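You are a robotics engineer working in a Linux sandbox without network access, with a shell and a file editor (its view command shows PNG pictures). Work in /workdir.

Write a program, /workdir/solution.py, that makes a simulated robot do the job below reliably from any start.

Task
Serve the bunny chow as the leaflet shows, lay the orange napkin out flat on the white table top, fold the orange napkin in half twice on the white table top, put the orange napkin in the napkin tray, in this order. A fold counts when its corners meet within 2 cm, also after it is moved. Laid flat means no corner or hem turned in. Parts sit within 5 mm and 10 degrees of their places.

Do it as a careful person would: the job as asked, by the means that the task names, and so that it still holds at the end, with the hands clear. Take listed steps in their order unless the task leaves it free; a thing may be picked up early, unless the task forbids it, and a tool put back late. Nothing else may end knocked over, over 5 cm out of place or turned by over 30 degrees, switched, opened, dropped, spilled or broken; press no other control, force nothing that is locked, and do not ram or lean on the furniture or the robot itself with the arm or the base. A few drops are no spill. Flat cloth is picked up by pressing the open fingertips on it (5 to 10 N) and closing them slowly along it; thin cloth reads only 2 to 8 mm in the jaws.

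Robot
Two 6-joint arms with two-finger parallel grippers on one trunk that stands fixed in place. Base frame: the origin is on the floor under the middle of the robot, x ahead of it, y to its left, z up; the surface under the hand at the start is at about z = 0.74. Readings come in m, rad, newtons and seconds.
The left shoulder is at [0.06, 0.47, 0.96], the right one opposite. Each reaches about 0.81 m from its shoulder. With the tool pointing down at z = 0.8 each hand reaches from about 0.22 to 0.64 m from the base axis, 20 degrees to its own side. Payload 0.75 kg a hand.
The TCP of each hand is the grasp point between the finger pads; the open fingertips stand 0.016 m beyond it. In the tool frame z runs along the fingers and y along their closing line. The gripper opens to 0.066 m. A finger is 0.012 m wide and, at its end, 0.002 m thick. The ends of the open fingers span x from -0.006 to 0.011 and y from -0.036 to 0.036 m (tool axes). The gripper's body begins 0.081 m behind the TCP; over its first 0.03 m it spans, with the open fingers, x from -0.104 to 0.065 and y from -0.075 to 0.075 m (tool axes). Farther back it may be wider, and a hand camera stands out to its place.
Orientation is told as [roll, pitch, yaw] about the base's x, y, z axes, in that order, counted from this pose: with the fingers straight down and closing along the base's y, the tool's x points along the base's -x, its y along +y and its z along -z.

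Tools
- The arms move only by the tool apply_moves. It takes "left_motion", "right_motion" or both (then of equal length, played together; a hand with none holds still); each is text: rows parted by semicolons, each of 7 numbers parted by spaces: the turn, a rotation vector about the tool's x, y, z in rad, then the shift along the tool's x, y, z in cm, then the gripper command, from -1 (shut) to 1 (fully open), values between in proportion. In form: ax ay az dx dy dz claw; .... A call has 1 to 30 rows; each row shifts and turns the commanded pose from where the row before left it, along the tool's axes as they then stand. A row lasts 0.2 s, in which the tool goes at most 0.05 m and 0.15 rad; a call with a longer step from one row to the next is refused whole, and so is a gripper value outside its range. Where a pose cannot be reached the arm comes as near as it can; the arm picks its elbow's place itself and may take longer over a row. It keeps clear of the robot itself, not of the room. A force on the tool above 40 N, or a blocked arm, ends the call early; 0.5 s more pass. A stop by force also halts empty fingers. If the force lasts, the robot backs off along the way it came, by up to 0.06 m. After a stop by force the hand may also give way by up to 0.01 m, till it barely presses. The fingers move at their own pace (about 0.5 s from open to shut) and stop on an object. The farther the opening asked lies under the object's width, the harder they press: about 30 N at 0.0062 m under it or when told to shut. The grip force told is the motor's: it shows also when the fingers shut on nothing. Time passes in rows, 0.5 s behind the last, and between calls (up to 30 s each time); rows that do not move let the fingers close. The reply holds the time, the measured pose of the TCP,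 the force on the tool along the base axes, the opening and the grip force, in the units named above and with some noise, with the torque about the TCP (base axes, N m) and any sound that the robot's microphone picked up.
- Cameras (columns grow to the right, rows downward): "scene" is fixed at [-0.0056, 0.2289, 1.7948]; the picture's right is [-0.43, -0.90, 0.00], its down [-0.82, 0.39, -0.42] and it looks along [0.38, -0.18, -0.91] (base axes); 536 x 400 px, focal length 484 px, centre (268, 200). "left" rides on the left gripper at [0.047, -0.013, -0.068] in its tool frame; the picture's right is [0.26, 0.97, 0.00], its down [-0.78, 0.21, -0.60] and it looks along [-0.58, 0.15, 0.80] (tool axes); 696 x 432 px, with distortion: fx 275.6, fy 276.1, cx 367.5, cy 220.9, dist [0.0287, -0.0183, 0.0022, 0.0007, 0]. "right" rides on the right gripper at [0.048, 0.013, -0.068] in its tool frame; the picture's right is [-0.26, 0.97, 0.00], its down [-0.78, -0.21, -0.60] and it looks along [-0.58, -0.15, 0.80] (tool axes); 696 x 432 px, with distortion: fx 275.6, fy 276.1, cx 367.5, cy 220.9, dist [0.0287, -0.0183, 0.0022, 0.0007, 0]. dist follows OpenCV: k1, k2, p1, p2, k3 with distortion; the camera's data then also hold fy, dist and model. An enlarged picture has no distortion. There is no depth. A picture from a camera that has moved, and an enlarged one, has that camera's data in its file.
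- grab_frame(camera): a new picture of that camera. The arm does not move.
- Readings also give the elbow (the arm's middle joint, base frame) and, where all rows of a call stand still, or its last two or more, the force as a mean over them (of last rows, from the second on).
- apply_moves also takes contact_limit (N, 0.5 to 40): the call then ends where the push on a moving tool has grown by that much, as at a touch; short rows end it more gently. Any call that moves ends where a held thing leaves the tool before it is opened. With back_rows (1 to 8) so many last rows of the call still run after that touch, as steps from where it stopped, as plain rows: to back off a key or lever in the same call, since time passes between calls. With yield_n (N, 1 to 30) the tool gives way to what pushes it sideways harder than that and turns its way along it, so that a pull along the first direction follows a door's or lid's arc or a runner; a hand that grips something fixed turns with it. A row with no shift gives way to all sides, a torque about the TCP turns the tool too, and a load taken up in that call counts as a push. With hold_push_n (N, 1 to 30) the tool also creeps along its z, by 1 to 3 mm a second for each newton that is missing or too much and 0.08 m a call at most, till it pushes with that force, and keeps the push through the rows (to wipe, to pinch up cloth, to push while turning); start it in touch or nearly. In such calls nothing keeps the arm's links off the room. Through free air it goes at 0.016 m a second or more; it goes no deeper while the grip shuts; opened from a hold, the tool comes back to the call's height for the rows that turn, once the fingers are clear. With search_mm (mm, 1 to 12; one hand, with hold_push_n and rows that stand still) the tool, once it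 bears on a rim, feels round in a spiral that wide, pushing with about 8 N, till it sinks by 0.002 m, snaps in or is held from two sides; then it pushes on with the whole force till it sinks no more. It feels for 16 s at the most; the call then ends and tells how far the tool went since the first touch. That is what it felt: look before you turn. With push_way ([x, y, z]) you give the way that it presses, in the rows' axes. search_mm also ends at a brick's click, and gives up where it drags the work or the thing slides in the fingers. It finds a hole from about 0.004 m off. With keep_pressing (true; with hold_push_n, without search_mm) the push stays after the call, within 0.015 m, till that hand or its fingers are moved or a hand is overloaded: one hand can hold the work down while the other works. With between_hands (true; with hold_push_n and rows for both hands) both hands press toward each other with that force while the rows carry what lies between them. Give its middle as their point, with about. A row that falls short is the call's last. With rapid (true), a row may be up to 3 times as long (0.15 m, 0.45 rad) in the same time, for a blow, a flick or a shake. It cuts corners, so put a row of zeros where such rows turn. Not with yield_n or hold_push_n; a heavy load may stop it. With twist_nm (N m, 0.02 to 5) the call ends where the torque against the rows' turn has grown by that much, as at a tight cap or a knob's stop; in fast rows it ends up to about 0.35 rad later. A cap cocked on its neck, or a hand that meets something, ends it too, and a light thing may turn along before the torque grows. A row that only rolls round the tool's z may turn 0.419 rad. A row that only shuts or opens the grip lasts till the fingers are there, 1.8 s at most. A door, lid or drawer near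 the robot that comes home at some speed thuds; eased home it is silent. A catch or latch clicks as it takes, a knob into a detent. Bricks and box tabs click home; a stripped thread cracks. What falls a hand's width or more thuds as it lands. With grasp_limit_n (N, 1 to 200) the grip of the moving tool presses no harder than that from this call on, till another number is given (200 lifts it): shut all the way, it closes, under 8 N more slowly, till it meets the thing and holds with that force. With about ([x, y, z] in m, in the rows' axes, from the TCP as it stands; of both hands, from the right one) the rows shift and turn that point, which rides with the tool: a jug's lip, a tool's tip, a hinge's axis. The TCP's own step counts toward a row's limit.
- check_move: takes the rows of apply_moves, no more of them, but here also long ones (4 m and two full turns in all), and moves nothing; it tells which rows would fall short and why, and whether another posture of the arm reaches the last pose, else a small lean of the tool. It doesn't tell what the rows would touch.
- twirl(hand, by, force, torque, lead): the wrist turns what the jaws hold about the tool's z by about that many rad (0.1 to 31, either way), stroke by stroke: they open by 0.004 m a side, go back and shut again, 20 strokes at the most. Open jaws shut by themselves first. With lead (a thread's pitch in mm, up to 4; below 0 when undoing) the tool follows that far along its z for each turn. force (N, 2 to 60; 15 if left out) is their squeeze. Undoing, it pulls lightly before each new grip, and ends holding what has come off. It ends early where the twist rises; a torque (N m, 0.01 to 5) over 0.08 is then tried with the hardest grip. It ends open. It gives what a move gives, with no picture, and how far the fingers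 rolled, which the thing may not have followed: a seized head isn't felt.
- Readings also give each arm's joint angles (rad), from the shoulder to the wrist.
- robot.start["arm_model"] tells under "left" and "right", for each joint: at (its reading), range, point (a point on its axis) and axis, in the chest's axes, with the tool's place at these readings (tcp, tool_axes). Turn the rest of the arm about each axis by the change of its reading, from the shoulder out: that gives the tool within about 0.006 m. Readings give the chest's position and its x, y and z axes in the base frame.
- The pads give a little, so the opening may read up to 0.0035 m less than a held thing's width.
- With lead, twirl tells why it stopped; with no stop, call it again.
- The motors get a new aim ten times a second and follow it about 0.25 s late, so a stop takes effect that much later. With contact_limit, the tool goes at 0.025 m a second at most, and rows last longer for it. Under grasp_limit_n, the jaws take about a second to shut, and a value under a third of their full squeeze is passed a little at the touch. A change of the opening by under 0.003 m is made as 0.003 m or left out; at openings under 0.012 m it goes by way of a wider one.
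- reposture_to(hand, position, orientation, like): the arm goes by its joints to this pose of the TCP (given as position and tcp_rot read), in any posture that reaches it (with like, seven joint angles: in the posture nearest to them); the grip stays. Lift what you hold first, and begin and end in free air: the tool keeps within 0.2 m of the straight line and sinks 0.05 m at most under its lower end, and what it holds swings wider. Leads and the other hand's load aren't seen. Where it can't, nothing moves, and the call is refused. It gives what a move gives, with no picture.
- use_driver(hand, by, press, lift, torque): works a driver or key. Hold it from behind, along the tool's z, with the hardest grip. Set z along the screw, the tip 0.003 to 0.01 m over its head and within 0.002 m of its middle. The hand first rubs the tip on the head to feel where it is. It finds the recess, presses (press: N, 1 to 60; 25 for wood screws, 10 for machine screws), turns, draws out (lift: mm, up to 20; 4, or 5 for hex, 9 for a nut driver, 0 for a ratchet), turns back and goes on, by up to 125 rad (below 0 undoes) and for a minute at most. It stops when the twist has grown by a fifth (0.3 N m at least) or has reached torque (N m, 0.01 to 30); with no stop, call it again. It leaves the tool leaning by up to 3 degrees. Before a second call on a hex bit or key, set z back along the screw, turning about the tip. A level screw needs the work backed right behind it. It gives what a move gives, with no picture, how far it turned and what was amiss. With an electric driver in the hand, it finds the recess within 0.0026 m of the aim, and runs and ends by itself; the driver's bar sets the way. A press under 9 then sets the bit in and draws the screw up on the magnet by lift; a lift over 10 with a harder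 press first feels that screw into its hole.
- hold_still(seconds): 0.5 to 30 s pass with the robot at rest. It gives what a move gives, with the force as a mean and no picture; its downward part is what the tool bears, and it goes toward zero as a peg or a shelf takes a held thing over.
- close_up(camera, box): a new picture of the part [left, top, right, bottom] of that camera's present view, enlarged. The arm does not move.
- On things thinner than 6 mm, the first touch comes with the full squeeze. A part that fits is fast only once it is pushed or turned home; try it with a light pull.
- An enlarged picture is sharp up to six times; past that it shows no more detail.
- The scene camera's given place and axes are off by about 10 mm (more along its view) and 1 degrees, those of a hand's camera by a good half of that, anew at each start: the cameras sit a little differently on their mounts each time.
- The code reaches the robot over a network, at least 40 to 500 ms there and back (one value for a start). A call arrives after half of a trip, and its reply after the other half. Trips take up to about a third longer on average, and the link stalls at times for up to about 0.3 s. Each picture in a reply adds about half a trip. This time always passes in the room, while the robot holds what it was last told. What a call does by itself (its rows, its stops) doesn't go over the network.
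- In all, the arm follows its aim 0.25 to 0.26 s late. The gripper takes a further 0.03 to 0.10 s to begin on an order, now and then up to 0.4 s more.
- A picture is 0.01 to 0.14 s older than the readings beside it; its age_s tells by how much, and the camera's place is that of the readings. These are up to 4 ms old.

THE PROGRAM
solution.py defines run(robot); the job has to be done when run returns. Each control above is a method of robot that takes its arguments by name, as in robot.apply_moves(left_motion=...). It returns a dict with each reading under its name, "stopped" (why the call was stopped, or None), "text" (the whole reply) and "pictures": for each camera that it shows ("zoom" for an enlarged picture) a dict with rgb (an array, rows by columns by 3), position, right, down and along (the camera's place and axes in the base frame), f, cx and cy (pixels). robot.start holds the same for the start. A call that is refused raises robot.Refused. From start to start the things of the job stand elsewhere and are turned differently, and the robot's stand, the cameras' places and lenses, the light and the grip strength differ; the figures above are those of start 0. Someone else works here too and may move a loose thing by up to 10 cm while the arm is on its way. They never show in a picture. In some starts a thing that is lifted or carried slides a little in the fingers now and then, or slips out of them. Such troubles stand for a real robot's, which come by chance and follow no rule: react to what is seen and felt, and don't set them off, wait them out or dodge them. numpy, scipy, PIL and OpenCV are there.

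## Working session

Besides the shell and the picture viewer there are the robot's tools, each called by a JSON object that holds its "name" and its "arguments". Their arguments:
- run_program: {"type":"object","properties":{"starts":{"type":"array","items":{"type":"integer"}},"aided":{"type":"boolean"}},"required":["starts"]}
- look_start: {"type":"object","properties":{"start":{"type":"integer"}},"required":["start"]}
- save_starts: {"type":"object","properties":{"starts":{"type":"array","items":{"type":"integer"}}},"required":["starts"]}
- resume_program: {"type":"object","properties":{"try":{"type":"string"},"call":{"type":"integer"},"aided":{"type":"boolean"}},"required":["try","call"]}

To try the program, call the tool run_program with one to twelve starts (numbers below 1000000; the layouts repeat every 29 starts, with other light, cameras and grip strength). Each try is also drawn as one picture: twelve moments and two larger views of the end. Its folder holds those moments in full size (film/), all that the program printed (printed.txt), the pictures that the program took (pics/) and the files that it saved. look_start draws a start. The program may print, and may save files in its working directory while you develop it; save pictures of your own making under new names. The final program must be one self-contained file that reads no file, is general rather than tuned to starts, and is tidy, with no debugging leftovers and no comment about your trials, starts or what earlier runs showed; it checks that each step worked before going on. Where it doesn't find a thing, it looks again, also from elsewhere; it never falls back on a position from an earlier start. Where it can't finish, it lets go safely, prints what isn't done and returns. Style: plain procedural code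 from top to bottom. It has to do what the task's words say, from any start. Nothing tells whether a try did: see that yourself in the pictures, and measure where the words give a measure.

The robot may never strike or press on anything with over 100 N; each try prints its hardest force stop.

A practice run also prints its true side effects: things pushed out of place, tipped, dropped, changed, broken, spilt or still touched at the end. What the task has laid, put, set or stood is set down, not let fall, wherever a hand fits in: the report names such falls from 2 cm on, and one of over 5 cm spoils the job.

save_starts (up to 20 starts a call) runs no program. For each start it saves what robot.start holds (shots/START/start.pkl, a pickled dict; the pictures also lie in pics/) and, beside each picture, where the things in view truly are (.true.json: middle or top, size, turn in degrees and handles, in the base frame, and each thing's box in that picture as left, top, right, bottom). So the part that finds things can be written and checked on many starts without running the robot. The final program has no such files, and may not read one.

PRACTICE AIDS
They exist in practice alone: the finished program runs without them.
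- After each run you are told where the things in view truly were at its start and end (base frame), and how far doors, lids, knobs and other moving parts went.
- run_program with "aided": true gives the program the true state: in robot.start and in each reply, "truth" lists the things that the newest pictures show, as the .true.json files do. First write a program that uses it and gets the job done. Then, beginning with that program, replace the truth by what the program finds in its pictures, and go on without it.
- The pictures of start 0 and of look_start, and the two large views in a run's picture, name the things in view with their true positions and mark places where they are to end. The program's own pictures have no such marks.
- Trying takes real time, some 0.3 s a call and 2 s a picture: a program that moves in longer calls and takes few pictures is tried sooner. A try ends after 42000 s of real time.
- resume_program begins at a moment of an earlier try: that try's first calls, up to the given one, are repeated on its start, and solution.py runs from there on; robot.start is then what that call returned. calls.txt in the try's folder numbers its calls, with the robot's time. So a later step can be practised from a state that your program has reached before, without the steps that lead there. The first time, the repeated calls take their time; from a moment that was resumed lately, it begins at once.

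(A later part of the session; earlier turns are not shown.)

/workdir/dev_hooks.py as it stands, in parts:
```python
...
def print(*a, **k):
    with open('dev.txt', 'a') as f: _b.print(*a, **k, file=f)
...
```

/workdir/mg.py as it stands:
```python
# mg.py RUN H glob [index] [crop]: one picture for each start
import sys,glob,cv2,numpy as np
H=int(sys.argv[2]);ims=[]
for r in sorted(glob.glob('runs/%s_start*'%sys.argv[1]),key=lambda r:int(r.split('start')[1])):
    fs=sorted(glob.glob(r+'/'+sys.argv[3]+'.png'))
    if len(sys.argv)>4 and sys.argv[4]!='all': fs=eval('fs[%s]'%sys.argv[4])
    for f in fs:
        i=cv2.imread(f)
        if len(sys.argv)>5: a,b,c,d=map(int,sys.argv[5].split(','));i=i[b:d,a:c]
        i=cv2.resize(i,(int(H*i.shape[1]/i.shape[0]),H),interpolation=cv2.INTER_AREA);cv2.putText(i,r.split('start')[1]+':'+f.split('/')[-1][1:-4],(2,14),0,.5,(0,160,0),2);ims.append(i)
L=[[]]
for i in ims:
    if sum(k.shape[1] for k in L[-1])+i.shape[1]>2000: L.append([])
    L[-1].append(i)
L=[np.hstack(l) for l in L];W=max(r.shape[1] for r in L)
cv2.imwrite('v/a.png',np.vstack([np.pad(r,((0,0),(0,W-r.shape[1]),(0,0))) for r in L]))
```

```bash
cd /workdir && for s in 54 55 56 61 64 66 67 68 70; do echo "== $s"; python3 - $s <<'E'
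import sys
L=open('runs/178_start%s/dev.txt'%sys.argv[1]).read().split('\n')
for i,l in enumerate(L):
    if l.startswith('F2'):
        j=max(k for k in range(i) if L[k].startswith('FOLD 2'))
        for m in L[j:i+1]:
            if m.strip().startswith(('FOLD','LIFTED','hang','low','off','L4','F2')): print(m[:190])
E
done; python3 mg.py 178 330 'x*_L4' all 120,120,520,520
```

```text
== 54
FOLD 2 1>2: -4,3,-2 0>2: -285,2,-2 3>2: -281,0,3 | z 3 top 13 max 285
LIFTED 2 seen [[122, 117], [106, 109]] true [ 94 105  96 107] [-32 -27 -31 -27] h [43, 43] [0.0019, 0.0034] True
   hang 1>2: -3,-1,-3 0>2: -8,-2,-3 3>2: -13,0,5 | z 41 top 173 max 14
   low [3, 6] [0.0017, 0.0034] 1>2: -7,-3,0 0>2: -9,-1,2 3>2: -9,-5,8 | z 1 top 23 max 13
   off 1>2: -8,-2,0 0>2: -9,-3,3 3>2: -10,-7,8 | z 1 top 15 max 14
L4 share 0.240 [0.79 0.31 0.71 0.59] [-12.  -5.  -3.   4.] 466,-109,4 465,-110,1 457,-113,1 466,-105,9 open 0.26 top 15 d01,12,23,30,02,13 [3, 9, 14, 6, 10, 9]
F2 max 14 rel 1,-4,-5 0,-5,-8 -8,-9,-8 c3 [ 466. -105.    9.] open 0.26 top 15
== 55
FOLD 2 1>2: -3,3,-1 0>2: -279,5,-1 3>2: -291,-2,2 | z 2 top 13 max 291
LIFTED 2 seen [[120, 122], [106, 111]] true [103 101 100  96] [-22 -26 -23 -26] h [42, 42] [0.0022, 0.0031] True
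   hang 1>2: -4,0,1 0>2: -16,-1,2 3>2: -20,5,5 | z 30 top 173 max 21
   low [3, 4] [0.0024, 0.0031] 1>2: -5,-3,0 0>2: -3,-2,2 3>2: -4,0,6 | z 1 top 27 max 7
   off 1>2: -5,-3,0 0>2: -2,-2,2 3>2: -4,-1,6 | z 1 top 16 max 7
L4 share 0.237 [0.64 0.59 0.82 0.68] [-8. -4. -3. -0.] 464,-85,3 467,-83,1 462,-87,1 466,-86,7 open 0.25 top 16 d01,12,23,30,02,13 [4, 6, 7, 5, 3, 7]
F2 max 7 rel -2,1,-4 1,3,-6 -4,-1,-6 c3 [466. -86.   7.] open 0.25 top 16
== 56
FOLD 2 1>2: -11,6,-4 0>2: -288,5,-4 3>2: -287,1,2 | z 5 top 15 max 288
LIFTED 2 seen [[115, 122], [121, 121]] true [118 114 114 119] [-21 -20 -22 -22] h [43, 47] [0.0019, 0.003] True
   hang 1>2: -22,-9,-3 0>2: -23,-5,-6 3>2: -28,-13,0 | z 20 top 166 max 31
   low [4, 6] [0.0019, 0.0033] 1>2: -12,-9,4 0>2: -11,-1,6 3>2: -10,-7,9 | z 2 top 18 max 15
   off 1>2: -12,-9,3 0>2: -10,-3,6 3>2: -8,-9,8 | z 4 top 14 max 15
L4 share 0.246 [0.81 0.31 0.78 0.79] [-10.  -1.   1.   6.] 484,-72,10 485,-66,7 474,-76,4 481,-66,12 open 0.27 top 14 d01,12,23,30,02,13 [7, 15, 15, 7, 12, 6]
F2 max 15 rel 3,-6,-2 4,0,-5 -8,-9,-8 c3 [481. -66.  12.] open 0.27 top 14
== 61
FOLD 2 1>2: -7,4,-5 0>2: -298,2,-5 3>2: -296,4,-1 | z 6 top 10 max 298
LIFTED 2 seen [[127, 119], [121, 130]] true [115 121 120 133] [-23 -15 -19  -6] h [45, 46] [0.0036, 0.0019] True
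   hang 1>2: 25,-54,-21 0>2: -6,-58,-21 3>2: -56,0,-3 | z 22 top 165 max 99
   low [4, 4] [0.0039, 0.0019] 1>2: -10,-49,-1 0>2: -39,-56,5 3>2: -33,-2,10 | z 1 top 39 max 68
   off 1>2: -7,-49,-1 0>2: -36,-54,6 3>2: -33,-2,8 | z 1 top 37 max 65
L4 share 0.247 [0.55 0.59 0.95 0.77] [-5. -4. -1.  9.] 469,-29,7 440,-36,0 436,-85,1 469,-81,9 open 0.26 top 37 d01,12,23,30,02,13 [31, 49, 34, 52, 65, 54]
F2 max 65 rel -3,52,-2 -32,43,-9 -33,-6,-8 c3 [469. -81.   9.] open 0.26 top 37
FOLD 2 3>2: -1,-6,-3 0>2: -294,-10,-3 1>2: -289,-1,-5 | z 7 top 12 max 294
LIFTED 2 seen [[126, 115], [121, 120]] true [112 117 115 121] [-24 -21 -19 -16] h [44, 45] [0.0036, 0.0041] True
   hang 3>2: -2,-5,-6 0>2: -29,-7,-4 1>2: -27,-5,1 | z 21 top 168 max 30
   low [3, 4] [0.0039, 0.0041] 3>2: -8,-6,-3 0>2: -8,-8,5 1>2: -6,-5,6 | z 4 top 17 max 12
   off 3>2: -8,-6,-3 0>2: -9,-8,4 1>2: -6,-5,5 | z 4 top 14 max 13
L4 share 0.243 [0.88 0.67 0.87 0.72] [-3. -1. -1.  1.] 474,-69,8 471,-72,9 465,-77,4 473,-71,1 open 0.26 top 14 d01,12,23,30,02,13 [4, 9, 10, 7, 13, 8]
F2 max 13 rel 1,2,7 -2,-1,8 -8,-6,3 c3 [473. -71.   1.] open 0.26 top 14
== 64
FOLD 2 1>2: 2,-1,0 0>2: -287,1,1 3>2: -285,-7,1 | z 1 top 13 max 289
LIFTED 2 seen [[122, 116], [120, 123]] true [117 113 119 122] [-20 -21 -24 -17] h [44, 44] [0.0018, 0.0024] True
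   hang 1>2: -15,-3,-2 0>2: -33,14,-2 3>2: -31,14,10 | z 24 top 167 max 36
   low [4, 5] [0.0018, 0.0024] 1>2: -13,-13,0 0>2: -26,8,1 3>2: -19,7,1 | z 1 top 23 max 27
   off 1>2: -14,-15,0 0>2: -28,2,1 3>2: -23,3,1 | z 1 top 29 max 28
L4 share 0.236 [0.87 0.   0.6  0.8 ] [-13.  -7.  -5.  -2.] 468,-65,2 457,-46,1 441,-59,1 463,-65,2 open 0.25 top 29 d01,12,23,30,02,13 [22, 21, 23, 5, 28, 20]
F2 max 28 rel 5,-1,0 -3,20,-1 -21,9,-1 c3 [463. -65.   2.] open 0.25 top 29
== 66
FOLD 2 0>1: 12,-4,-11 3>1: -283,0,-11 2>1: -283,2,-10 | z 12 top 13 max 295
LIFTED 2 seen [[123, 119], [126, 120]] true [108 113 120 114] [-16 -18 -16 -17] h [45, 44] [0.0036, 0.0025] True
   hang 0>1: -13,4,-14 3>1: -19,6,-10 2>1: -19,7,-6 | z 28 top 164 max 22
   low [3, 6] [0.0039, 0.0028] 0>1: -40,3,-2 3>1: -38,3,-1 2>1: -39,1,-2 | z 10 top 17 max 40
   off 0>1: -40,4,-2 3>1: -39,4,-1 2>1: -40,1,-2 | z 9 top 18 max 40
L4 share 0.239 [0.61 0.54 0.82 0.56] [-7. -3. -1.  3.] 472,-75,7 432,-73,9 472,-72,7 471,-75,8 open 0.25 top 18 d01,12,23,30,02,13 [40, 40, 3, 1, 3, 39]
F2 max 40 rel 1,0,-1 -39,0,1 1,3,-1 c3 [471. -75.   8.] open 0.25 top 18
== 67
FOLD 2 1>2: -1,2,-1 0>2: -296,-1,-1 3>2: -295,-1,0 | z 2 top 12 max 296
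LIFTED 2 seen [[118, 118], [121, 119]] true [122 112 120 112] [-13 -21 -15 -22] h [45, 47] [0.0024, 0.0024] True
   hang 1>2: -5,2,-3 0>2: -30,13,2 3>2: -30,7,3 | z 19 top 167 max 33
   low [8, 4] [0.0024, 0.0024] 1>2: -17,-4,0 0>2: -17,13,0 3>2: -18,11,1 | z 1 top 21 max 21
   off 1>2: -18,-5,0 0>2: -18,11,0 3>2: -17,11,1 | z 1 top 25 max 21
L4 share 0.243 [0.5  0.87 0.82 0.71] [-5. -3. -3. -1.] 463,-61,1 461,-45,1 444,-53,1 462,-61,2 open 0.26 top 25 d01,12,23,30,02,13 [16, 19, 20, 1, 21, 16]
F2 max 21 rel 1,0,-1 0,16,-1 -18,9,-1 c3 [462. -61.   2.] open 0.26 top 25
== 68
FOLD 2 1>2: -11,3,0 0>2: -290,5,0 3>2: -288,-4,10 | z 1 top 12 max 290
LIFTED 2 seen [[123, 118], [126, 122]] true [123 114 114 119] [-17 -11 -22 -20] h [44, 43] [0.0022, 0.0056] True
   hang 1>2: -5,-4,-5 0>2: -13,-2,-4 3>2: -20,-6,2 | z 19 top 163 max 21
   low [3, 3] [0.0025, 0.0059] 1>2: -17,-13,-3 0>2: -16,-7,-2 3>2: -8,-13,10 | z 4 top 21 max 22
   off 1>2: -16,-12,-3 0>2: -15,-6,-2 3>2: -8,-11,10 | z 4 top 19 max 20
L4 share 0.244 [0.71 0.9  0.82 0.54] [-5. -1.  3.  5.] 483,-76,2 484,-70,1 468,-82,4 476,-71,14 open 0.27 top 19 d01,12,23,30,02,13 [6, 20, 17, 15, 16, 15]
F2 max 20 rel 7,-5,-12 8,1,-13 -8,-11,-10 c3 [476. -71.  14.] open 0.27 top 19
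== 70
FOLD 2 1>2: 2,0,0 0>2: -285,0,0 3>2: -286,0,1 | z 1 top 9 max 288
LIFTED 2 seen [[120, 115], [117, 120]] true [117 114 118 114] [-21 -29 -22 -29] h [46, 46] [0.0017, 0.0025] True
   hang 1>2: -31,3,-6 0>2: -32,-7,-10 3>2: -44,-1,1 | z 32 top 170 max 44
   low [4, 6] [0.0022, 0.0025] 1>2: -20,-3,0 0>2: -22,-2,0 3>2: -21,-1,1 | z 1 top 21 max 22
   off 1>2: -23,-2,0 0>2: -26,0,0 3>2: -25,1,1 | z 1 top 27 max 26
L4 share 0.237 [0.71 0.33 0.68 0.6 ] [-8. -6. -5. -0.] 468,-117,1 465,-116,1 442,-118,1 467,-118,2 open 0.25 top 27 d01,12,23,30,02,13 [3, 23, 25, 2, 26, 3]
F2 max 26 rel 1,1,-1 -2,2,-1 -25,-4,-1 c3 [ 467. -118.    2.] open 0.25 top 27
```

View /workdir/v/a.png

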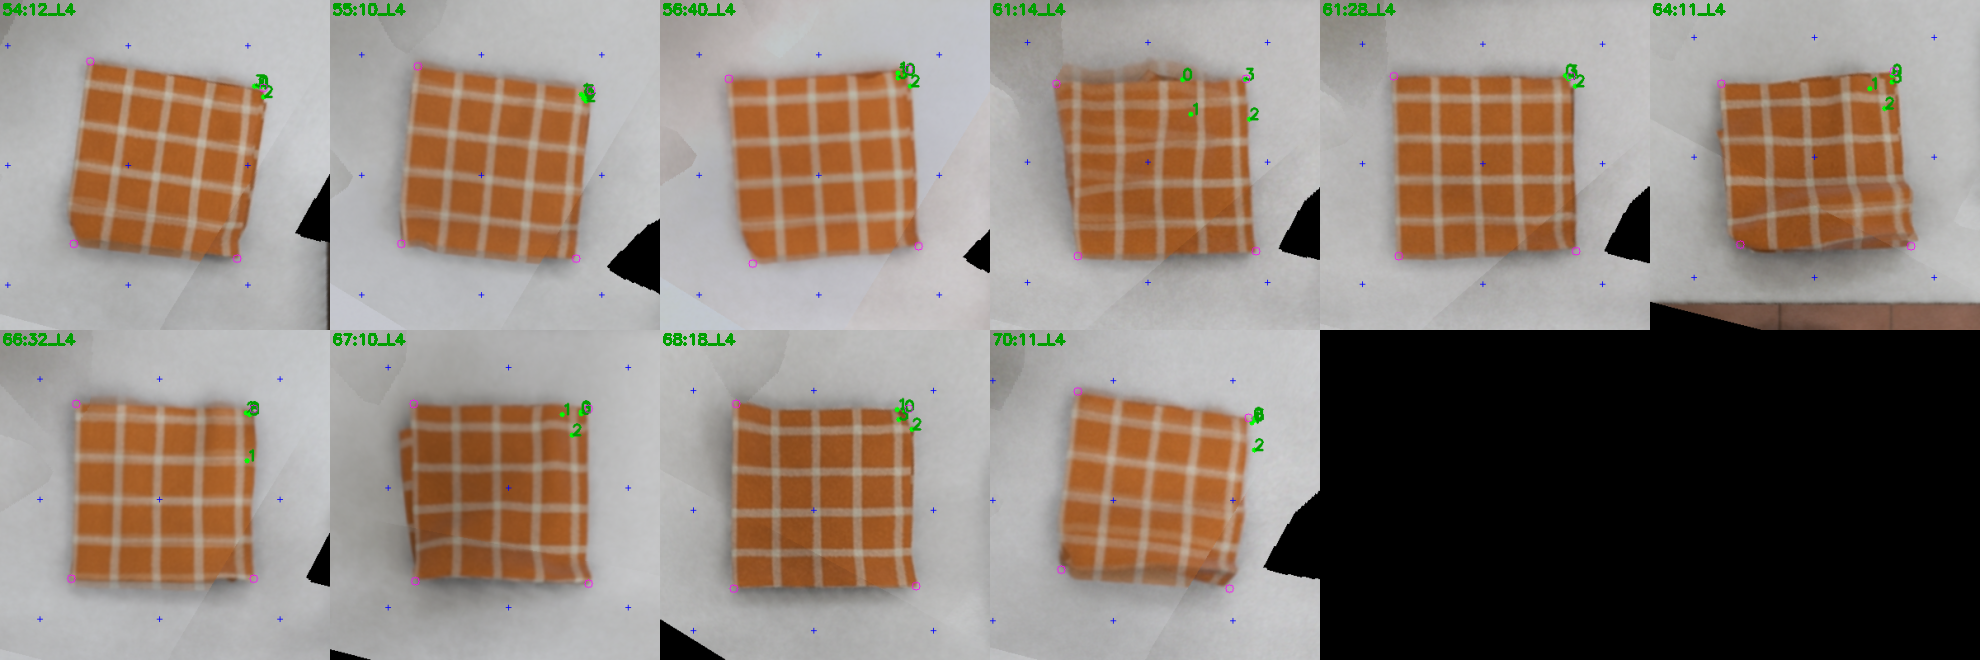

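```bash
cd /workdir && cat > t61.py <<'E'
import glob,re,sys
for r in sorted(sum((glob.glob('runs/%s_start*'%k) for k in sys.argv[2:]),[])):
    try: L=open(r+'/dev.txt').read().split('\n')
    except: continue
    k=None
    for i,l in enumerate(L):
        if l.startswith('FOLD'): k=l[5]
        if l.startswith('F2') or l.startswith('   beside'): k=None
        if l.startswith('   hang') and k==sys.argv[1]:
            f=lambda l:re.sub(r'\d>\d: ','',l.strip())
            nx=[m for m in L[i:i+12] if m.startswith(('L2','L4'))]
            xs=re.findall(r'(\d{3}),-?\d+,\d+',nx[0]) if nx else ''
            print(r[5:].replace('start',''),f(l),'||',f(L[i+1])[:75],'||',f(L[i+2]),xs)
E
python3 t61.py 1 174 178 | cut -c1-200; echo; python3 t61.py 2 152 174 | cut -c1-260
```

```text
174_54 hang -16,5,11 -6,9,2 | z 17 top 167 || low [12, 9] [0.0017, 0.0017] 3,4,0 0,10,10 | z 1 top 24 || off 3,4,0 0,10,10 | z 1 top 11 ['485', '487', '484', '484']
174_55 hang -8,-4,5 -15,-6,9 | z 15 top 163 || low [10, 10] [0.0017, 0.002] 1,-5,0 1,-5,2 | z 3 top 20 || off 2,-6,0 1,-5,2 | z 3 top 10 ['478', '482', '480', '477']
174_56 hang -15,-2,5 -2,-4,5 | z 16 top 168 || low [12, 10] [0.0019, 0.0019] 1,-3,1 -2,-5,2 | z 1 top 21 || off 1,-3,1 -2,-5,2 | z 1 top 10 ['480', '477', '476', '482']
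174_57 hang -14,3,7 -3,2,11 | z 19 top 167 || low [11, 11] [0.002, 0.0017] 0,-3,1 -1,0,0 | z 2 top 22 || off 0,-4,0 -1,0,0 | z 2 top 10 ['476', '475', '475', '477']
174_58 hang -12,1,6 -1,-3,-1 | z 21 top 169 || low [11, 14] [0.0018, 0.0021] 5,0,1 -4,-2,1 | z 1 top 24 || off 5,-1,1 -4,-2,1 | z 1 top 8 ['484', '483', '478', '488']
174_60 hang -15,4,6 -2,3,2 | z 17 top 165 || low [10, 13] [0.0017, 0.002] 1,2,5 -2,2,2 | z 1 top 23 || off 2,2,5 -2,3,2 | z 1 top 9 ['483', '479', '477', '485']
174_62 hang -15,3,6 -3,3,2 | z 17 top 166 || low [12, 10] [0.0017, 0.0017] 1,-1,1 -2,2,2 | z 1 top 22 || off 1,-1,1 -2,2,2 | z 1 top 10 ['481', '481', '480', '483']
174_63 hang -17,-3,3 0,1,6 | z 18 top 165 || low [13, 11] [0.0017, 0.0017] -5,-2,0 -2,3,8 | z 1 top 23 || off -5,-3,0 -2,3,7 | z 1 top 14 ['479', '474', '479', '481']
174_64 hang -13,1,6 -21,7,8 | z 15 top 167 || low [11, 11] [0.0018, 0.0018] -1,-1,0 2,8,14 | z 1 top 22 || off -1,-1,0 3,8,14 | z 1 top 15 ['478', '483', '484', '474']
174_65 hang -15,-2,2 4,1,9 | z 16 top 166 || low [10, 10] [0.0018, 0.0018] 1,-5,2 0,-1,0 | z 1 top 20 || off 2,-5,2 0,-1,0 | z 1 top 10 ['488', '487', '485', '488']
178_42 hang -2,-1,3 -12,-1,5 | z 19 top 167 || low [10, 11] [0.0018, 0.0016] -4,-1,0 -1,-1,2 | z 3 top 22 || off -4,-1,0 -1,-1,2 | z 3 top 10 ['485', '484', '488', '486']
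178_54 hang -22,4,6 -5,6,0 | z 17 top 167 || low [11, 10] [0.0019, 0.0017] -1,1,3 1,3,6 | z 1 top 23 || off 0,2,2 1,4,5 | z 1 top 10 ['487', '485', '485', '486']
178_55 hang -15,5,8 -1,4,1 | z 13 top 164 || low [10, 10] [0.0018, 0.0018] 3,4,0 -4,2,3 | z 2 top 20 || off 4,4,1 -4,2,3 | z 1 top 10 ['476', '482', '478', '480']
178_56 hang -18,8,6 -4,5,4 | z 14 top 166 || low [13, 9] [0.0019, 0.0015] -16,20,2 0,6,5 | z 0 top 23 || off -16,20,2 0,5,5 | z 0 top 11 ['477', '462', '477', '477']
178_56 hang -23,-2,-6 -13,-3,8 | z 23 top 167 || low [12, 11] [0.0019, 0.0019] -1,-5,3 2,-2,5 | z 1 top 22 || off -1,-5,4 1,-2,6 | z 1 top 11 ['478', '481', '483', '477']
178_61 hang -14,3,5 -2,-2,0 | z 15 top 167 || low [10, 10] [0.0019, 0.0024] 3,2,5 -5,0,5 | z 1 top 21 || off 3,2,5 -5,1,5 | z 1 top 11 ['467', '473', '470', '472']
178_61 hang -9,3,0 4,10,-6 | z 18 top 167 || low [9, 10] [0.0017, 0.0019] -6,2,1 -9,6,-2 | z 5 top 22 || off -6,1,3 -9,6,-2 | z 4 top 13 ['482', '491', '470', '464']
178_64 hang -5,5,6 0,3,-2 | z 5 top 165 || low [10, 12] [0.0021, 0.0018] 1,2,1 -2,3,2 | z 1 top 22 || off 1,2,0 -2,3,2 | z 1 top 12 ['478', '479', '478', '480']
178_66 hang -22,0,6 -7,2,4 | z 15 top 165 || low [11, 11] [0.0022, 0.0017] 1,-6,1 3,-2,10 | z 2 top 22 || off 1,-5,1 3,-2,10 | z 2 top 11 ['479', '478', '477', '476']
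178_66 hang -14,-12,1 0,-3,1 | z 25 top 168 || low [9, 13] [0.0017, 0.0017] -3,-10,9 -1,0,2 | z 1 top 23 || off -3,-11,10 -2,0,2 | z 1 top 15 ['475', '478', '484', '482']
178_67 hang -24,8,9 0,4,0 | z 17 top 168 || low [11, 10] [0.0016, 0.0016] 2,6,0 -2,4,2 | z 1 top 24 || off 2,6,0 -2,4,2 | z 1 top 10 ['464', '461', '459', '466']
178_68 hang -17,-3,5 -2,-3,7 | z 19 top 166 || low [10, 12] [0.0017, 0.0017] -3,-6,0 1,0,10 | z 2 top 23 || off -2,-7,0 2,0,10 | z 2 top 14 ['476', '477', '479', '474']
178_70 hang -25,7,6 -4,3,0 | z 21 top 168 || low [10, 12] [0.0017, 0.0017] -2,1,0 -2,2,0 | z 1 top 23 || off -2,1,0 -2,2,1 | z 1 top 12 ['485', '474', '476', '487']

152_42 hang -16,-2,-3 -31,-7,-5 -40,1,13 | z 24 top 169 max 42 || low [2, 12] [0.0024, 0.0028] -6,-4,-1 -11,-7,2 0,-1,2 | z 2 top 42 max 13 || off -6,-3,0 -11,-7,4 -1,-1,3 | z 1 top 18 max 14 ['494', '489', '483', '484']
152_45 hang 26,-44,-18 -30,-38,-12 -9,-10,23 | z 19 top 165 max 64 || low [4, 3] [0.0034, 0.0082] 10,-55,-2 -15,-30,14 7,-4,0 | z 3 top 32 max 56 || off 8,-55,-2 -14,-30,15 8,-4,0 | z 3 top 20 max 56 ['489', '465', '478', '470']
152_46 hang 1,4,-6 -18,4,-4 -16,18,10 | z 14 top 172 max 27 || low [6, 7] [0.0031, 0.0038] -12,-1,0 -12,-2,2 6,7,2 | z 1 top 32 max 21 || off -12,-1,0 -12,-2,2 4,6,3 | z 1 top 20 max 18 ['495', '495', '483', '479']
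152_47 hang 45,-66,-10 -32,-96,-10 -21,5,21 | z 11 top 162 max 106 || low [3, 3] [0.0085, 0.0075] 51,-59,-22 -46,-59,-21 9,13,-11 | z 22 top 37 m || off 45,-64,-21 -44,-61,-21 11,6,-11 | z 22 top 29 max 89 ['518', '429', '477', '466']
152_49 hang 13,-44,-14 -44,-57,-14 -3,-14,18 | z 15 top 165 max 73 || low [9, 3] [0.0026, 0.0072] 6,-58,-9 -37,-43,2 8,2,-3 | z 10 top 36 max 64 || off 6,-57,-9 -37,-42,2 7,2,-2 | z 10 top 28 max 63 ['519', '475', '485', '478']
152_50 hang 52,-43,-16 -12,-67,-16 -26,16,14 | z 17 top 164 max 102 || low [4, 7] [0.0023, 0.003] 21,-50,-1 -42,-71,31 -20,9,11 | z 2 top 38 max 8 || off 19,-50,-3 -51,-66,24 -22,12,9 | z 4 top 39 max 86 ['495', '427', '449', '472']
152_52 hang 9,-17,-4 -23,0,-4 -17,6,3 | z 5 top 163 max 36 || low [6, 4] [0.0023, 0.0034] 4,-33,-1 -7,-5,7 6,4,1 | z 1 top 35 max 37 || off 2,-34,-1 -6,-3,7 4,5,2 | z 1 top 20 max 39 ['487', '477', '481', '477']
152_53 hang 37,-94,-10 -8,-35,-10 -25,3,9 | z 11 top 157 max 116 || low [4, 4] [0.0046, 0.0081] -15,-89,-1 -81,-53,0 -73,11,0 | z 1 top 40 max  || off -16,-89,0 -81,-51,0 -73,8,0 | z 1 top 33 max 112 ['492', '425', '415', '488']
174_54 hang -21,-6,-3 -28,-6,-2 -34,-16,5 | z 19 top 166 max 38 || low [7, 3] [0.0019, 0.005] -15,10,2 -13,18,3 -8,16,13 | z 4 top 22 max 23 || off -14,9,3 -13,17,3 -8,13,13 | z 3 top 17 max 22 ['487', '490', '478', '483']
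174_57 hang -2,7,-6 -9,5,-5 -9,-1,-1 | z 12 top 168 max 12 || low [7, 4] [0.0025, 0.0031] -10,-3,-1 -12,2,0 -13,-6,1 | z 2 top 21 max 15 || off -10,-2,-1 -12,2,0 -12,-4,2 | z 2 top 16 max 13 ['479', '477', '467', '479']
174_58 hang -8,2,-4 -16,-5,-1 -19,-1,2 | z 41 top 183 max 19 || low [6, 9] [0.0031, 0.0042] -17,-5,0 -15,1,0 -16,3,1 | z 1 top 21 max 17 || off -17,-4,0 -15,2,0 -15,5,1 | z 1 top 16 max 17 ['486', '488', '471', '486']
174_60 hang -9,6,-6 -10,-6,-4 -30,6,9 | z 24 top 167 max 32 || low [5, 8] [0.0017, 0.0028] -8,-2,0 -2,11,0 0,11,3 | z 1 top 22 max 16 || off -8,-3,0 -5,13,0 -4,14,2 | z 1 top 28 max 17 ['475', '475', '468', '474']
174_62 hang -3,1,-6 -4,3,-3 -6,1,-1 | z 20 top 165 max 7 || low [3, 4] [0.0036, 0.0053] -10,-2,0 -7,1,1 -7,-1,4 | z 1 top 16 max 10 || off -11,-2,0 -8,2,0 -8,0,4 | z 1 top 13 max 11 ['479', '482', '471', '479']
174_63 hang -4,6,-1 -11,0,0 -13,-9,6 | z 19 top 165 max 19 || low [3, 6] [0.0024, 0.0051] -7,0,0 -5,0,2 -3,-7,11 | z 1 top 17 max 13 || off -7,0,0 -5,0,2 -3,-7,11 | z 1 top 15 max 13 ['476', '478', '471', '473']
174_65 hang -10,4,-4 -21,-2,-3 -19,-9,3 | z 17 top 162 max 22 || low [3, 3] [0.0026, 0.0048] -9,-2,0 7,-7,18 -3,-10,7 | z 2 top 20 max 25 || off -10,-1,0 7,-6,17 -3,-8,8 | z 2 top 20 max 25 ['474', '492', '482', '484']
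```

```bash
cd /workdir && cut -c1-220 runs/178_start69/dev.txt; cat runs/178_start69/printed.txt; echo; grep -E "^LAY|pair|tested|span|stroke" runs/178_start59/dev.txt | cut -c1-175 | head -70
```

```text
   grip spoon right [-0.04  0.    0.    0.    0.2   3.14  0.01] 0.0108 16.7 [ 0.4  0.9 -0.4]
   grip spoon right [-0.04  0.    0.    0.   -0.    3.14  0.01] 0.0108 16.8 [-0.7 -0.4 -0.2]
   grip spoon right [-0.04  0.    0.    0.   -0.    3.14  0.01] 0.0108 16.7 [ 0.6  1.3 -1.9]
   grip carrot right [ 0.    0.    0.02  0.   -0.    1.83  0.04] 0.0421 18.3 [ 0.7 -0.4 -1.5]
   grip spoon right [ 0.    0.    0.    0.   -0.    0.    0.01] 0.0097 17.5 [ 0.5 -0.2 -1.3]
   grip spoon right [ 0.    0.    0.    0.   -0.    0.    0.01] 0.0097 17.6 [-1.3 -0.  -2. ]
   grip spoon right [ 0.    0.    0.    0.   -0.    3.14  0.01] 0.01 17.2 [-0.6 -0.2 -2.3]
   grip spoon right [ 0.    0.    0.    0.   -0.    3.14  0.01] 0.01 16.5 [0.6 0.1 0.7]
   grip spoon right [ 0.    0.    0.    0.   -0.    3.14  0.01] 0.01 17.5 [-1.   0.6 -1.6]
   grip spoon right [ 0.    0.    0.    0.   -0.    3.14  0.01] 0.01 16.7 [-0.9 -0.1 -2.2]
   grip spoon right [ 0.    0.    0.    0.   -0.    3.14  0.01] 0.01 17.0 [-0.6 -1.8  1. ]
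Not done: loaf, plug, chutney, carrot, raita, spoon, napkin laid flat, first fold, second fold, napkin in the tray, board back in its place
END [] 407.8

LAY share 0.368 slack 195 [0.92 0.   0.93 0.  ] 447,202,0 418,111,20 496,51,1 566,292,1 open 0.38 top 54 d01,12,23,30,02,13 [98, 100, 251, 149, 159, 235]
   pair 1 {'left': array([0.561, 0.295, 4.24 , 0.956]), 'right': array([0.491, 0.053, 1.44 , 0.912])}
   tested [0.0018, 0.002]
   span 0.27919275987626246 [0.0019, 0.002]
LAY share 0.352 slack 259 [0.   0.34 0.4  0.37] 226,-124,1 391,-160,1 566,-115,4 351,-40,5 open 0.35 top 36 d01,12,23,30,02,13 [169, 181, 228, 151, 340, 127]
   pair 1 {'left': array([ 0.367, -0.013,  4.64 ,  0.442]), 'right': array([ 0.563, -0.117,  2.64 ,  0.363])}
   tested [0.0018, 0.002]
   span 0.2570060471853534 [0.0018, 0.002]
LAY share 0.808 slack 80 [0.65 0.69 0.9  0.47] 370,192,1 317,-90,1 576,-119,3 533,154,1 open 0.82 top 23 d01,12,23,30,02,13 [287, 261, 276, 167, 373, 326]
LAY share 0.854 slack 69 [0.51 0.8  0.9  0.57] 350,176,1 300,-113,1 584,-123,1 524,150,1 open 0.87 top 19 d01,12,23,30,02,13 [293, 284, 280, 176, 380, 345]
LAY share 0.840 slack 45 [0.43 0.95 0.9  0.45] 322,175,1 300,-110,1 578,-115,1 542,162,1 open 0.85 top 16 d01,12,23,30,02,13 [286, 278, 279, 220, 387, 364]
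LAY share 0.882 slack 29 [0.33 0.96 0.93 0.64] 314,186,1 294,-105,1 579,-119,1 544,164,1 open 0.9 top 15 d01,12,23,30,02,13 [292, 285, 285, 231, 404, 367]
LAY share 0.887 slack 29 [0.53 0.96 0.93 0.49] 311,184,1 292,-107,1 581,-116,1 543,173,1 open 0.89 top 15 d01,12,23,30,02,13 [292, 289, 291, 232, 404, 376]
LAY share 0.888 slack 27 [0.6  0.98 0.96 0.73] 310,188,1 290,-105,1 576,-118,1 544,171,1 open 0.9 top 15 d01,12,23,30,02,13 [294, 286, 291, 235, 405, 375]
   pair -1 {'left': array([0.304, 0.188, 5.52 , 0.975]), 'right': array([ 0.286, -0.102,  0.64 ,  0.956])}
   tested [0.0018, 0.002]
   span 0.26366602533725336 [0.0018, 0.002]
LAY share 0.834 slack 71 [0.42 0.41 0.55 0.8 ] 298,169,3 266,-111,0 526,-132,1 495,139,1 open 0.86 top 20 d01,12,23,30,02,13 [282, 261, 273, 199, 378, 339]
LAY share 0.808 slack 54 [0.42 0.49 0.65 0.76] 277,174,1 263,-100,1 526,-145,1 492,127,1 open 0.84 top 20 d01,12,23,30,02,13 [274, 267, 274, 220, 405, 322]
LAY share 0.888 slack 39 [0.   0.67 0.78 0.81] 282,166,1 252,-114,1 531,-133,1 506,136,1 open 0.92 top 23 d01,12,23,30,02,13 [282, 280, 270, 226, 389, 356]
LAY share 0.830 slack 38 [0.   0.57 0.78 0.79] 281,164,1 266,-112,1 535,-116,1 511,145,1 open 0.86 top 21 d01,12,23,30,02,13 [276, 269, 262, 231, 378, 355]
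   pair -1 {'left': array([0.275, 0.163, 5.6  , 0.571]), 'right': array([ 0.263, -0.127,  0.8  ,  0.782])}
   tested [0.0018, 0.0018]
   span 0.2569086848531327 [0.0018, 0.0018]
LAY share 0.812 slack 48 [0.   0.47 0.77 0.79] 270,163,1 267,-100,1 523,-109,1 480,156,1 open 0.84 top 20 d01,12,23,30,02,13 [263, 256, 268, 210, 371, 333]
LAY share 0.857 slack 32 [0.   0.73 0.75 0.79] 252,164,1 268,-107,1 539,-85,1 491,176,1 open 0.89 top 15 d01,12,23,30,02,13 [271, 272, 265, 239, 380, 360]
LAY share 0.857 slack 28 [0.   0.73 0.78 0.75] 254,172,1 278,-100,1 547,-75,1 496,184,1 open 0.88 top 15 d01,12,23,30,02,13 [273, 270, 264, 242, 383, 358]
LAY share 0.874 slack 28 [0.   0.63 0.79 0.77] 252,177,1 289,-93,1 558,-60,1 499,196,1 open 0.9 top 15 d01,12,23,30,02,13 [273, 271, 263, 248, 387, 357]
LAY share 0.867 slack 33 [0.   0.66 0.82 0.72] 257,187,1 299,-81,1 565,-44,1 500,210,1 open 0.89 top 14 d01,12,23,30,02,13 [271, 269, 262, 244, 385, 354]
   pair -1 {'left': array([0.246, 0.186, 5.68 , 0.658]), 'right': array([ 0.3  , -0.094,  0.96 ,  0.823])}
   tested [0.002, 0.0018]
   span 0.2496985761286924 [0.002, 0.0018]
LAY share 0.836 slack 53 [0.   0.71 0.63 0.8 ] 270,170,1 274,-93,1 524,-123,1 504,143,1 open 0.86 top 16 d01,12,23,30,02,13 [263, 252, 267, 236, 388, 330]
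LAY share 0.888 slack 29 [0.   0.75 0.75 0.75] 263,167,3 275,-105,1 546,-103,1 515,161,1 open 0.9 top 13 d01,12,23,30,02,13 [272, 271, 266, 252, 391, 358]
LAY share 0.878 slack 30 [0.   0.78 0.69 0.82] 271,175,2 285,-98,1 553,-92,1 519,172,1 open 0.9 top 12 d01,12,23,30,02,13 [273, 268, 266, 248, 388, 357]
LAY share 0.879 slack 31 [0.   0.75 0.72 0.84] 279,184,2 298,-89,1 566,-80,1 527,183,1 open 0.9 top 13 d01,12,23,30,02,13 [274, 268, 266, 248, 390, 356]
LAY share 0.885 slack 29 [0.   0.74 0.66 0.77] 282,189,2 307,-82,1 576,-66,1 532,197,1 open 0.91 top 13 d01,12,23,30,02,13 [272, 269, 267, 250, 389, 358]
LAY share 0.872 slack 32 [0.   0.79 0.65 0.77] 288,202,2 321,-68,1 588,-44,1 535,215,1 open 0.9 top 13 d01,12,23,30,02,13 [272, 268, 264, 247, 388, 355]
   pair -1 {'left': array([0.28 , 0.199, 5.76 , 0.787]), 'right': array([ 0.318, -0.079,  0.72 ,  0.65 ])}
   tested [0.0023, 0.0019]
   span 0.25740687265343953 [0.0023, 0.0019]
LAY share 0.855 slack 52 [0.   0.69 0.74 0.76] 268,176,1 286,-87,1 522,-119,1 506,144,1 open 0.88 top 17 d01,12,23,30,02,13 [264, 238, 263, 240, 389, 319]
LAY share 0.858 slack 52 [0.   0.78 0.73 0.81] 272,178,1 299,-88,0 539,-98,1 518,165,1 open 0.88 top 13 d01,12,23,30,02,13 [267, 240, 264, 246, 384, 335]
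LAY share 0.856 slack 56 [0.3  0.64 0.8  0.79] 292,201,1 326,-63,0 563,-72,1 536,187,1 open 0.88 top 15 d01,12,23,30,02,13 [266, 237, 260, 244, 385, 326]
LAY share 0.860 slack 55 [0.   0.72 0.49 0.82] 301,217,1 340,-47,0 580,-46,1 545,213,1 open 0.89 top 13 d01,12,23,30,02,13 [267, 240, 261, 244, 383, 331]
LAY share 0.861 slack 42 [0.   0.72 0.67 0.75] 312,189,1 299,-77,0 546,-112,1 543,153,1 open 0.89 top 16 d01,12,23,30,02,13 [266, 249, 265, 234, 381, 335]
   pair -1 {'left': array([0.304, 0.19 , 5.44 , 0.718]), 'right': array([ 0.292, -0.104,  0.96 ,  0.674])}
   tested [0.0019, 0.0019]
   span 0.2710396489795842 [0.0019, 0.0019]
LAY share 0.805 slack 64 [0.   0.52 0.36 0.77] 277,182,1 278,-94,0 493,-140,1 499,122,1 open 0.83 top 19 d01,12,23,30,02,13 [276, 220, 262, 230, 388, 309]
LAY share 0.865 slack 39 [0.   0.69 0.89 0.8 ] 263,174,1 281,-98,0 519,-121,1 513,145,1 open 0.88 top 15 d01,12,23,30,02,13 [273, 239, 266, 252, 391, 336]
LAY share 0.845 slack 53 [0.   0.66 0.78 0.8 ] 280,186,1 320,-85,1 539,-101,1 527,161,1 open 0.86 top 15 d01,12,23,30,02,13 [274, 220, 262, 248, 387, 322]
LAY share 0.841 slack 51 [0.   0.7  0.83 0.76] 298,194,1 349,-80,3 562,-85,1 545,179,1 open 0.86 top 14 d01,12,23,30,02,13 [279, 213, 265, 247, 384, 325]
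   pair -1 {'left': array([0.291, 0.194, 5.6  , 0.697]), 'right': array([ 0.319, -0.092,  0.88 ,  0.827])}
   tested [0.0023, 0.0027]
   span 0.276040712647747 [0.0023, 0.0027]
LAY share 0.787 slack 61 [0.   0.49 0.45 0.8 ] 278,176,1 289,-106,4 491,-143,1 503,121,1 open 0.81 top 21 d01,12,23,30,02,13 [282, 205, 264, 232, 384, 312]
LAY share 0.833 slack 41 [0.31 0.59 0.85 0.72] 270,165,1 298,-113,1 523,-126,1 516,141,1 open 0.86 top 18 d01,12,23,30,02,13 [279, 225, 267, 247, 386, 335]
LAY share 0.812 slack 51 [0.   0.71 0.83 0.74] 272,168,1 324,-106,3 538,-108,1 525,155,1 open 0.84 top 15 d01,12,23,30,02,13 [279, 214, 263, 253, 383, 329]
   pair -1 {'left': array([0.268, 0.167, 5.92 , 0.707]), 'right': array([ 0.294, -0.115,  0.88 ,  0.832])}
   tested [0.0023, 0.0039]
   span 0.2675648033657613 [0.0022, 0.0039]
LAY share 0.791 slack 56 [0.   0.71 0.58 0.77] 317,176,1 273,-108,3 479,-154,1 506,111,1 open 0.81 top 20 d01,12,23,30,02,13 [287, 211, 266, 200, 368, 320]
LAY share 0.806 slack 61 [0.33 0.84 0.9  0.78] 321,171,1 292,-111,2 511,-134,1 524,129,1 open 0.83 top 15 d01,12,23,30,02,13 [283, 220, 263, 207, 359, 334]
LAY share 0.822 slack 56 [0.   0.82 0.79 0.74] 321,179,1 294,-104,1 520,-151,1 522,119,1 open 0.85 top 15 d01,12,23,30,02,13 [284, 231, 270, 210, 385, 319]
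   pair -1 {'left': array([0.29 , 0.183, 5.36 , 0.824]), 'right': array([ 0.262, -0.107,  0.56 ,  0.787])}
   tested [0.0019, 0.0032]
   span 0.2676093733045047 [0.0019, 0.0033]
LAY share 0.767 slack 73 [0.   0.48 0.85 0.75] 330,174,1 278,-110,1 504,-130,1 484,138,1 open 0.79 top 22 d01,12,23,30,02,13 [289, 227, 269, 158, 350, 322]
LAY share 0.809 slack 58 [0.   0.56 0.82 0.76] 325,172,1 291,-109,1 518,-110,1 502,156,1 open 0.82 top 20 d01,12,23,30,02,13 [283, 227, 266, 178, 342, 339]
```

```bash
cd /workdir; ls; wc -l src/*.py; cat build.sh
```

```text
D0.pkl
D15.pkl
D17.pkl
D8.pkl
__pycache__
bak1
build.sh
cal.py
cams4.pkl
costs.py
dev_hooks.py
dv.py
e1.py
e10.py
e11.py
e12.py
e13.py
e14.py
e15.py
e16.py
e17.py
e18.py
e19.py
e2.py
e20.py
e21.py
e22.py
e23.py
e24.py
e25.py
e26.py
e27.py
e28.py
e29.py
e3.py
e30.py
e31.py
e32.py
e33.py
e34.py
e35.py
e36.py
e37.py
e38.py
e39.py
e4.py
e40.py
e41.py
e42.py
e43.py
e44.py
e45.py
e46.py
e47.py
e48.py
e49.py
e5.py
e50.py
e51.py
e52.py
e53.py
e54.py
e55.py
e56.py
e57.py
e58.py
e59.py
e6.py
e60.py
e61.py
e62.py
e63.py
e64.py
e65.py
e66.py
e7.py
e8.py
e9.py
ex.py
ex_cloth.py
lay.py
lib.py
lv.py
m.sh
mg.py
mont.py
mt.py
off.py
pics
runs
shots
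show.sh
sm.py
solution.py
src
src_bak_0100
src_bak_0300
src_bak_0310
src_bak_1850
src_bak_2140
src_bak_2230
src_bak_2320
src_old_1206
start0
stops.py
stripes.py
t1.py
t10.py
t11.py
t12.py
t13.py
t14.py
t15.py
t16.py
t17.py
t18.py
t19.py
t2.py
t20.py
t21.py
t22.py
t23.py
t24.py
t25.py
t26.py
t27.py
t28.py
t3.py
t30.py
t31.py
t32.py
t33.py
t34.py
t4.py
t40.py
t41.py
t42.py
t43.py
t44.py
t45.py
t46.py
t47.py
t48.py
t49.py
t4b.py
t5.py
t56.py
t57.py
t58.py
t59.py
t6.py
t60.py
t61.py
t7.py
t8.py
t9.py
undef.py
v
xl.py
   294 src/p1_arms.py
   449 src/p2_sight.py
   165 src/p3_survey.py
   125 src/p4_room.py
   461 src/p5_serve.py
    73 src/p6_board.py
   367 src/p7_napkin.py
   304 src/p8_fold.py
   102 src/p9_run.py
  2340 total
#!/bin/bash
# build.sh [experiment files]: concatenates the sources into solution.py; with none, the final program
cd /workdir
if [ -n "$1" ]; then cat src/p*.py dev_hooks.py "$@" > solution.py; else cat src/p*.py | grep -v '#D$' > solution.py; fi
cat src/p*.py | grep -v '#D$' > lib.py; python3 -m py_compile solution.py lib.py
```

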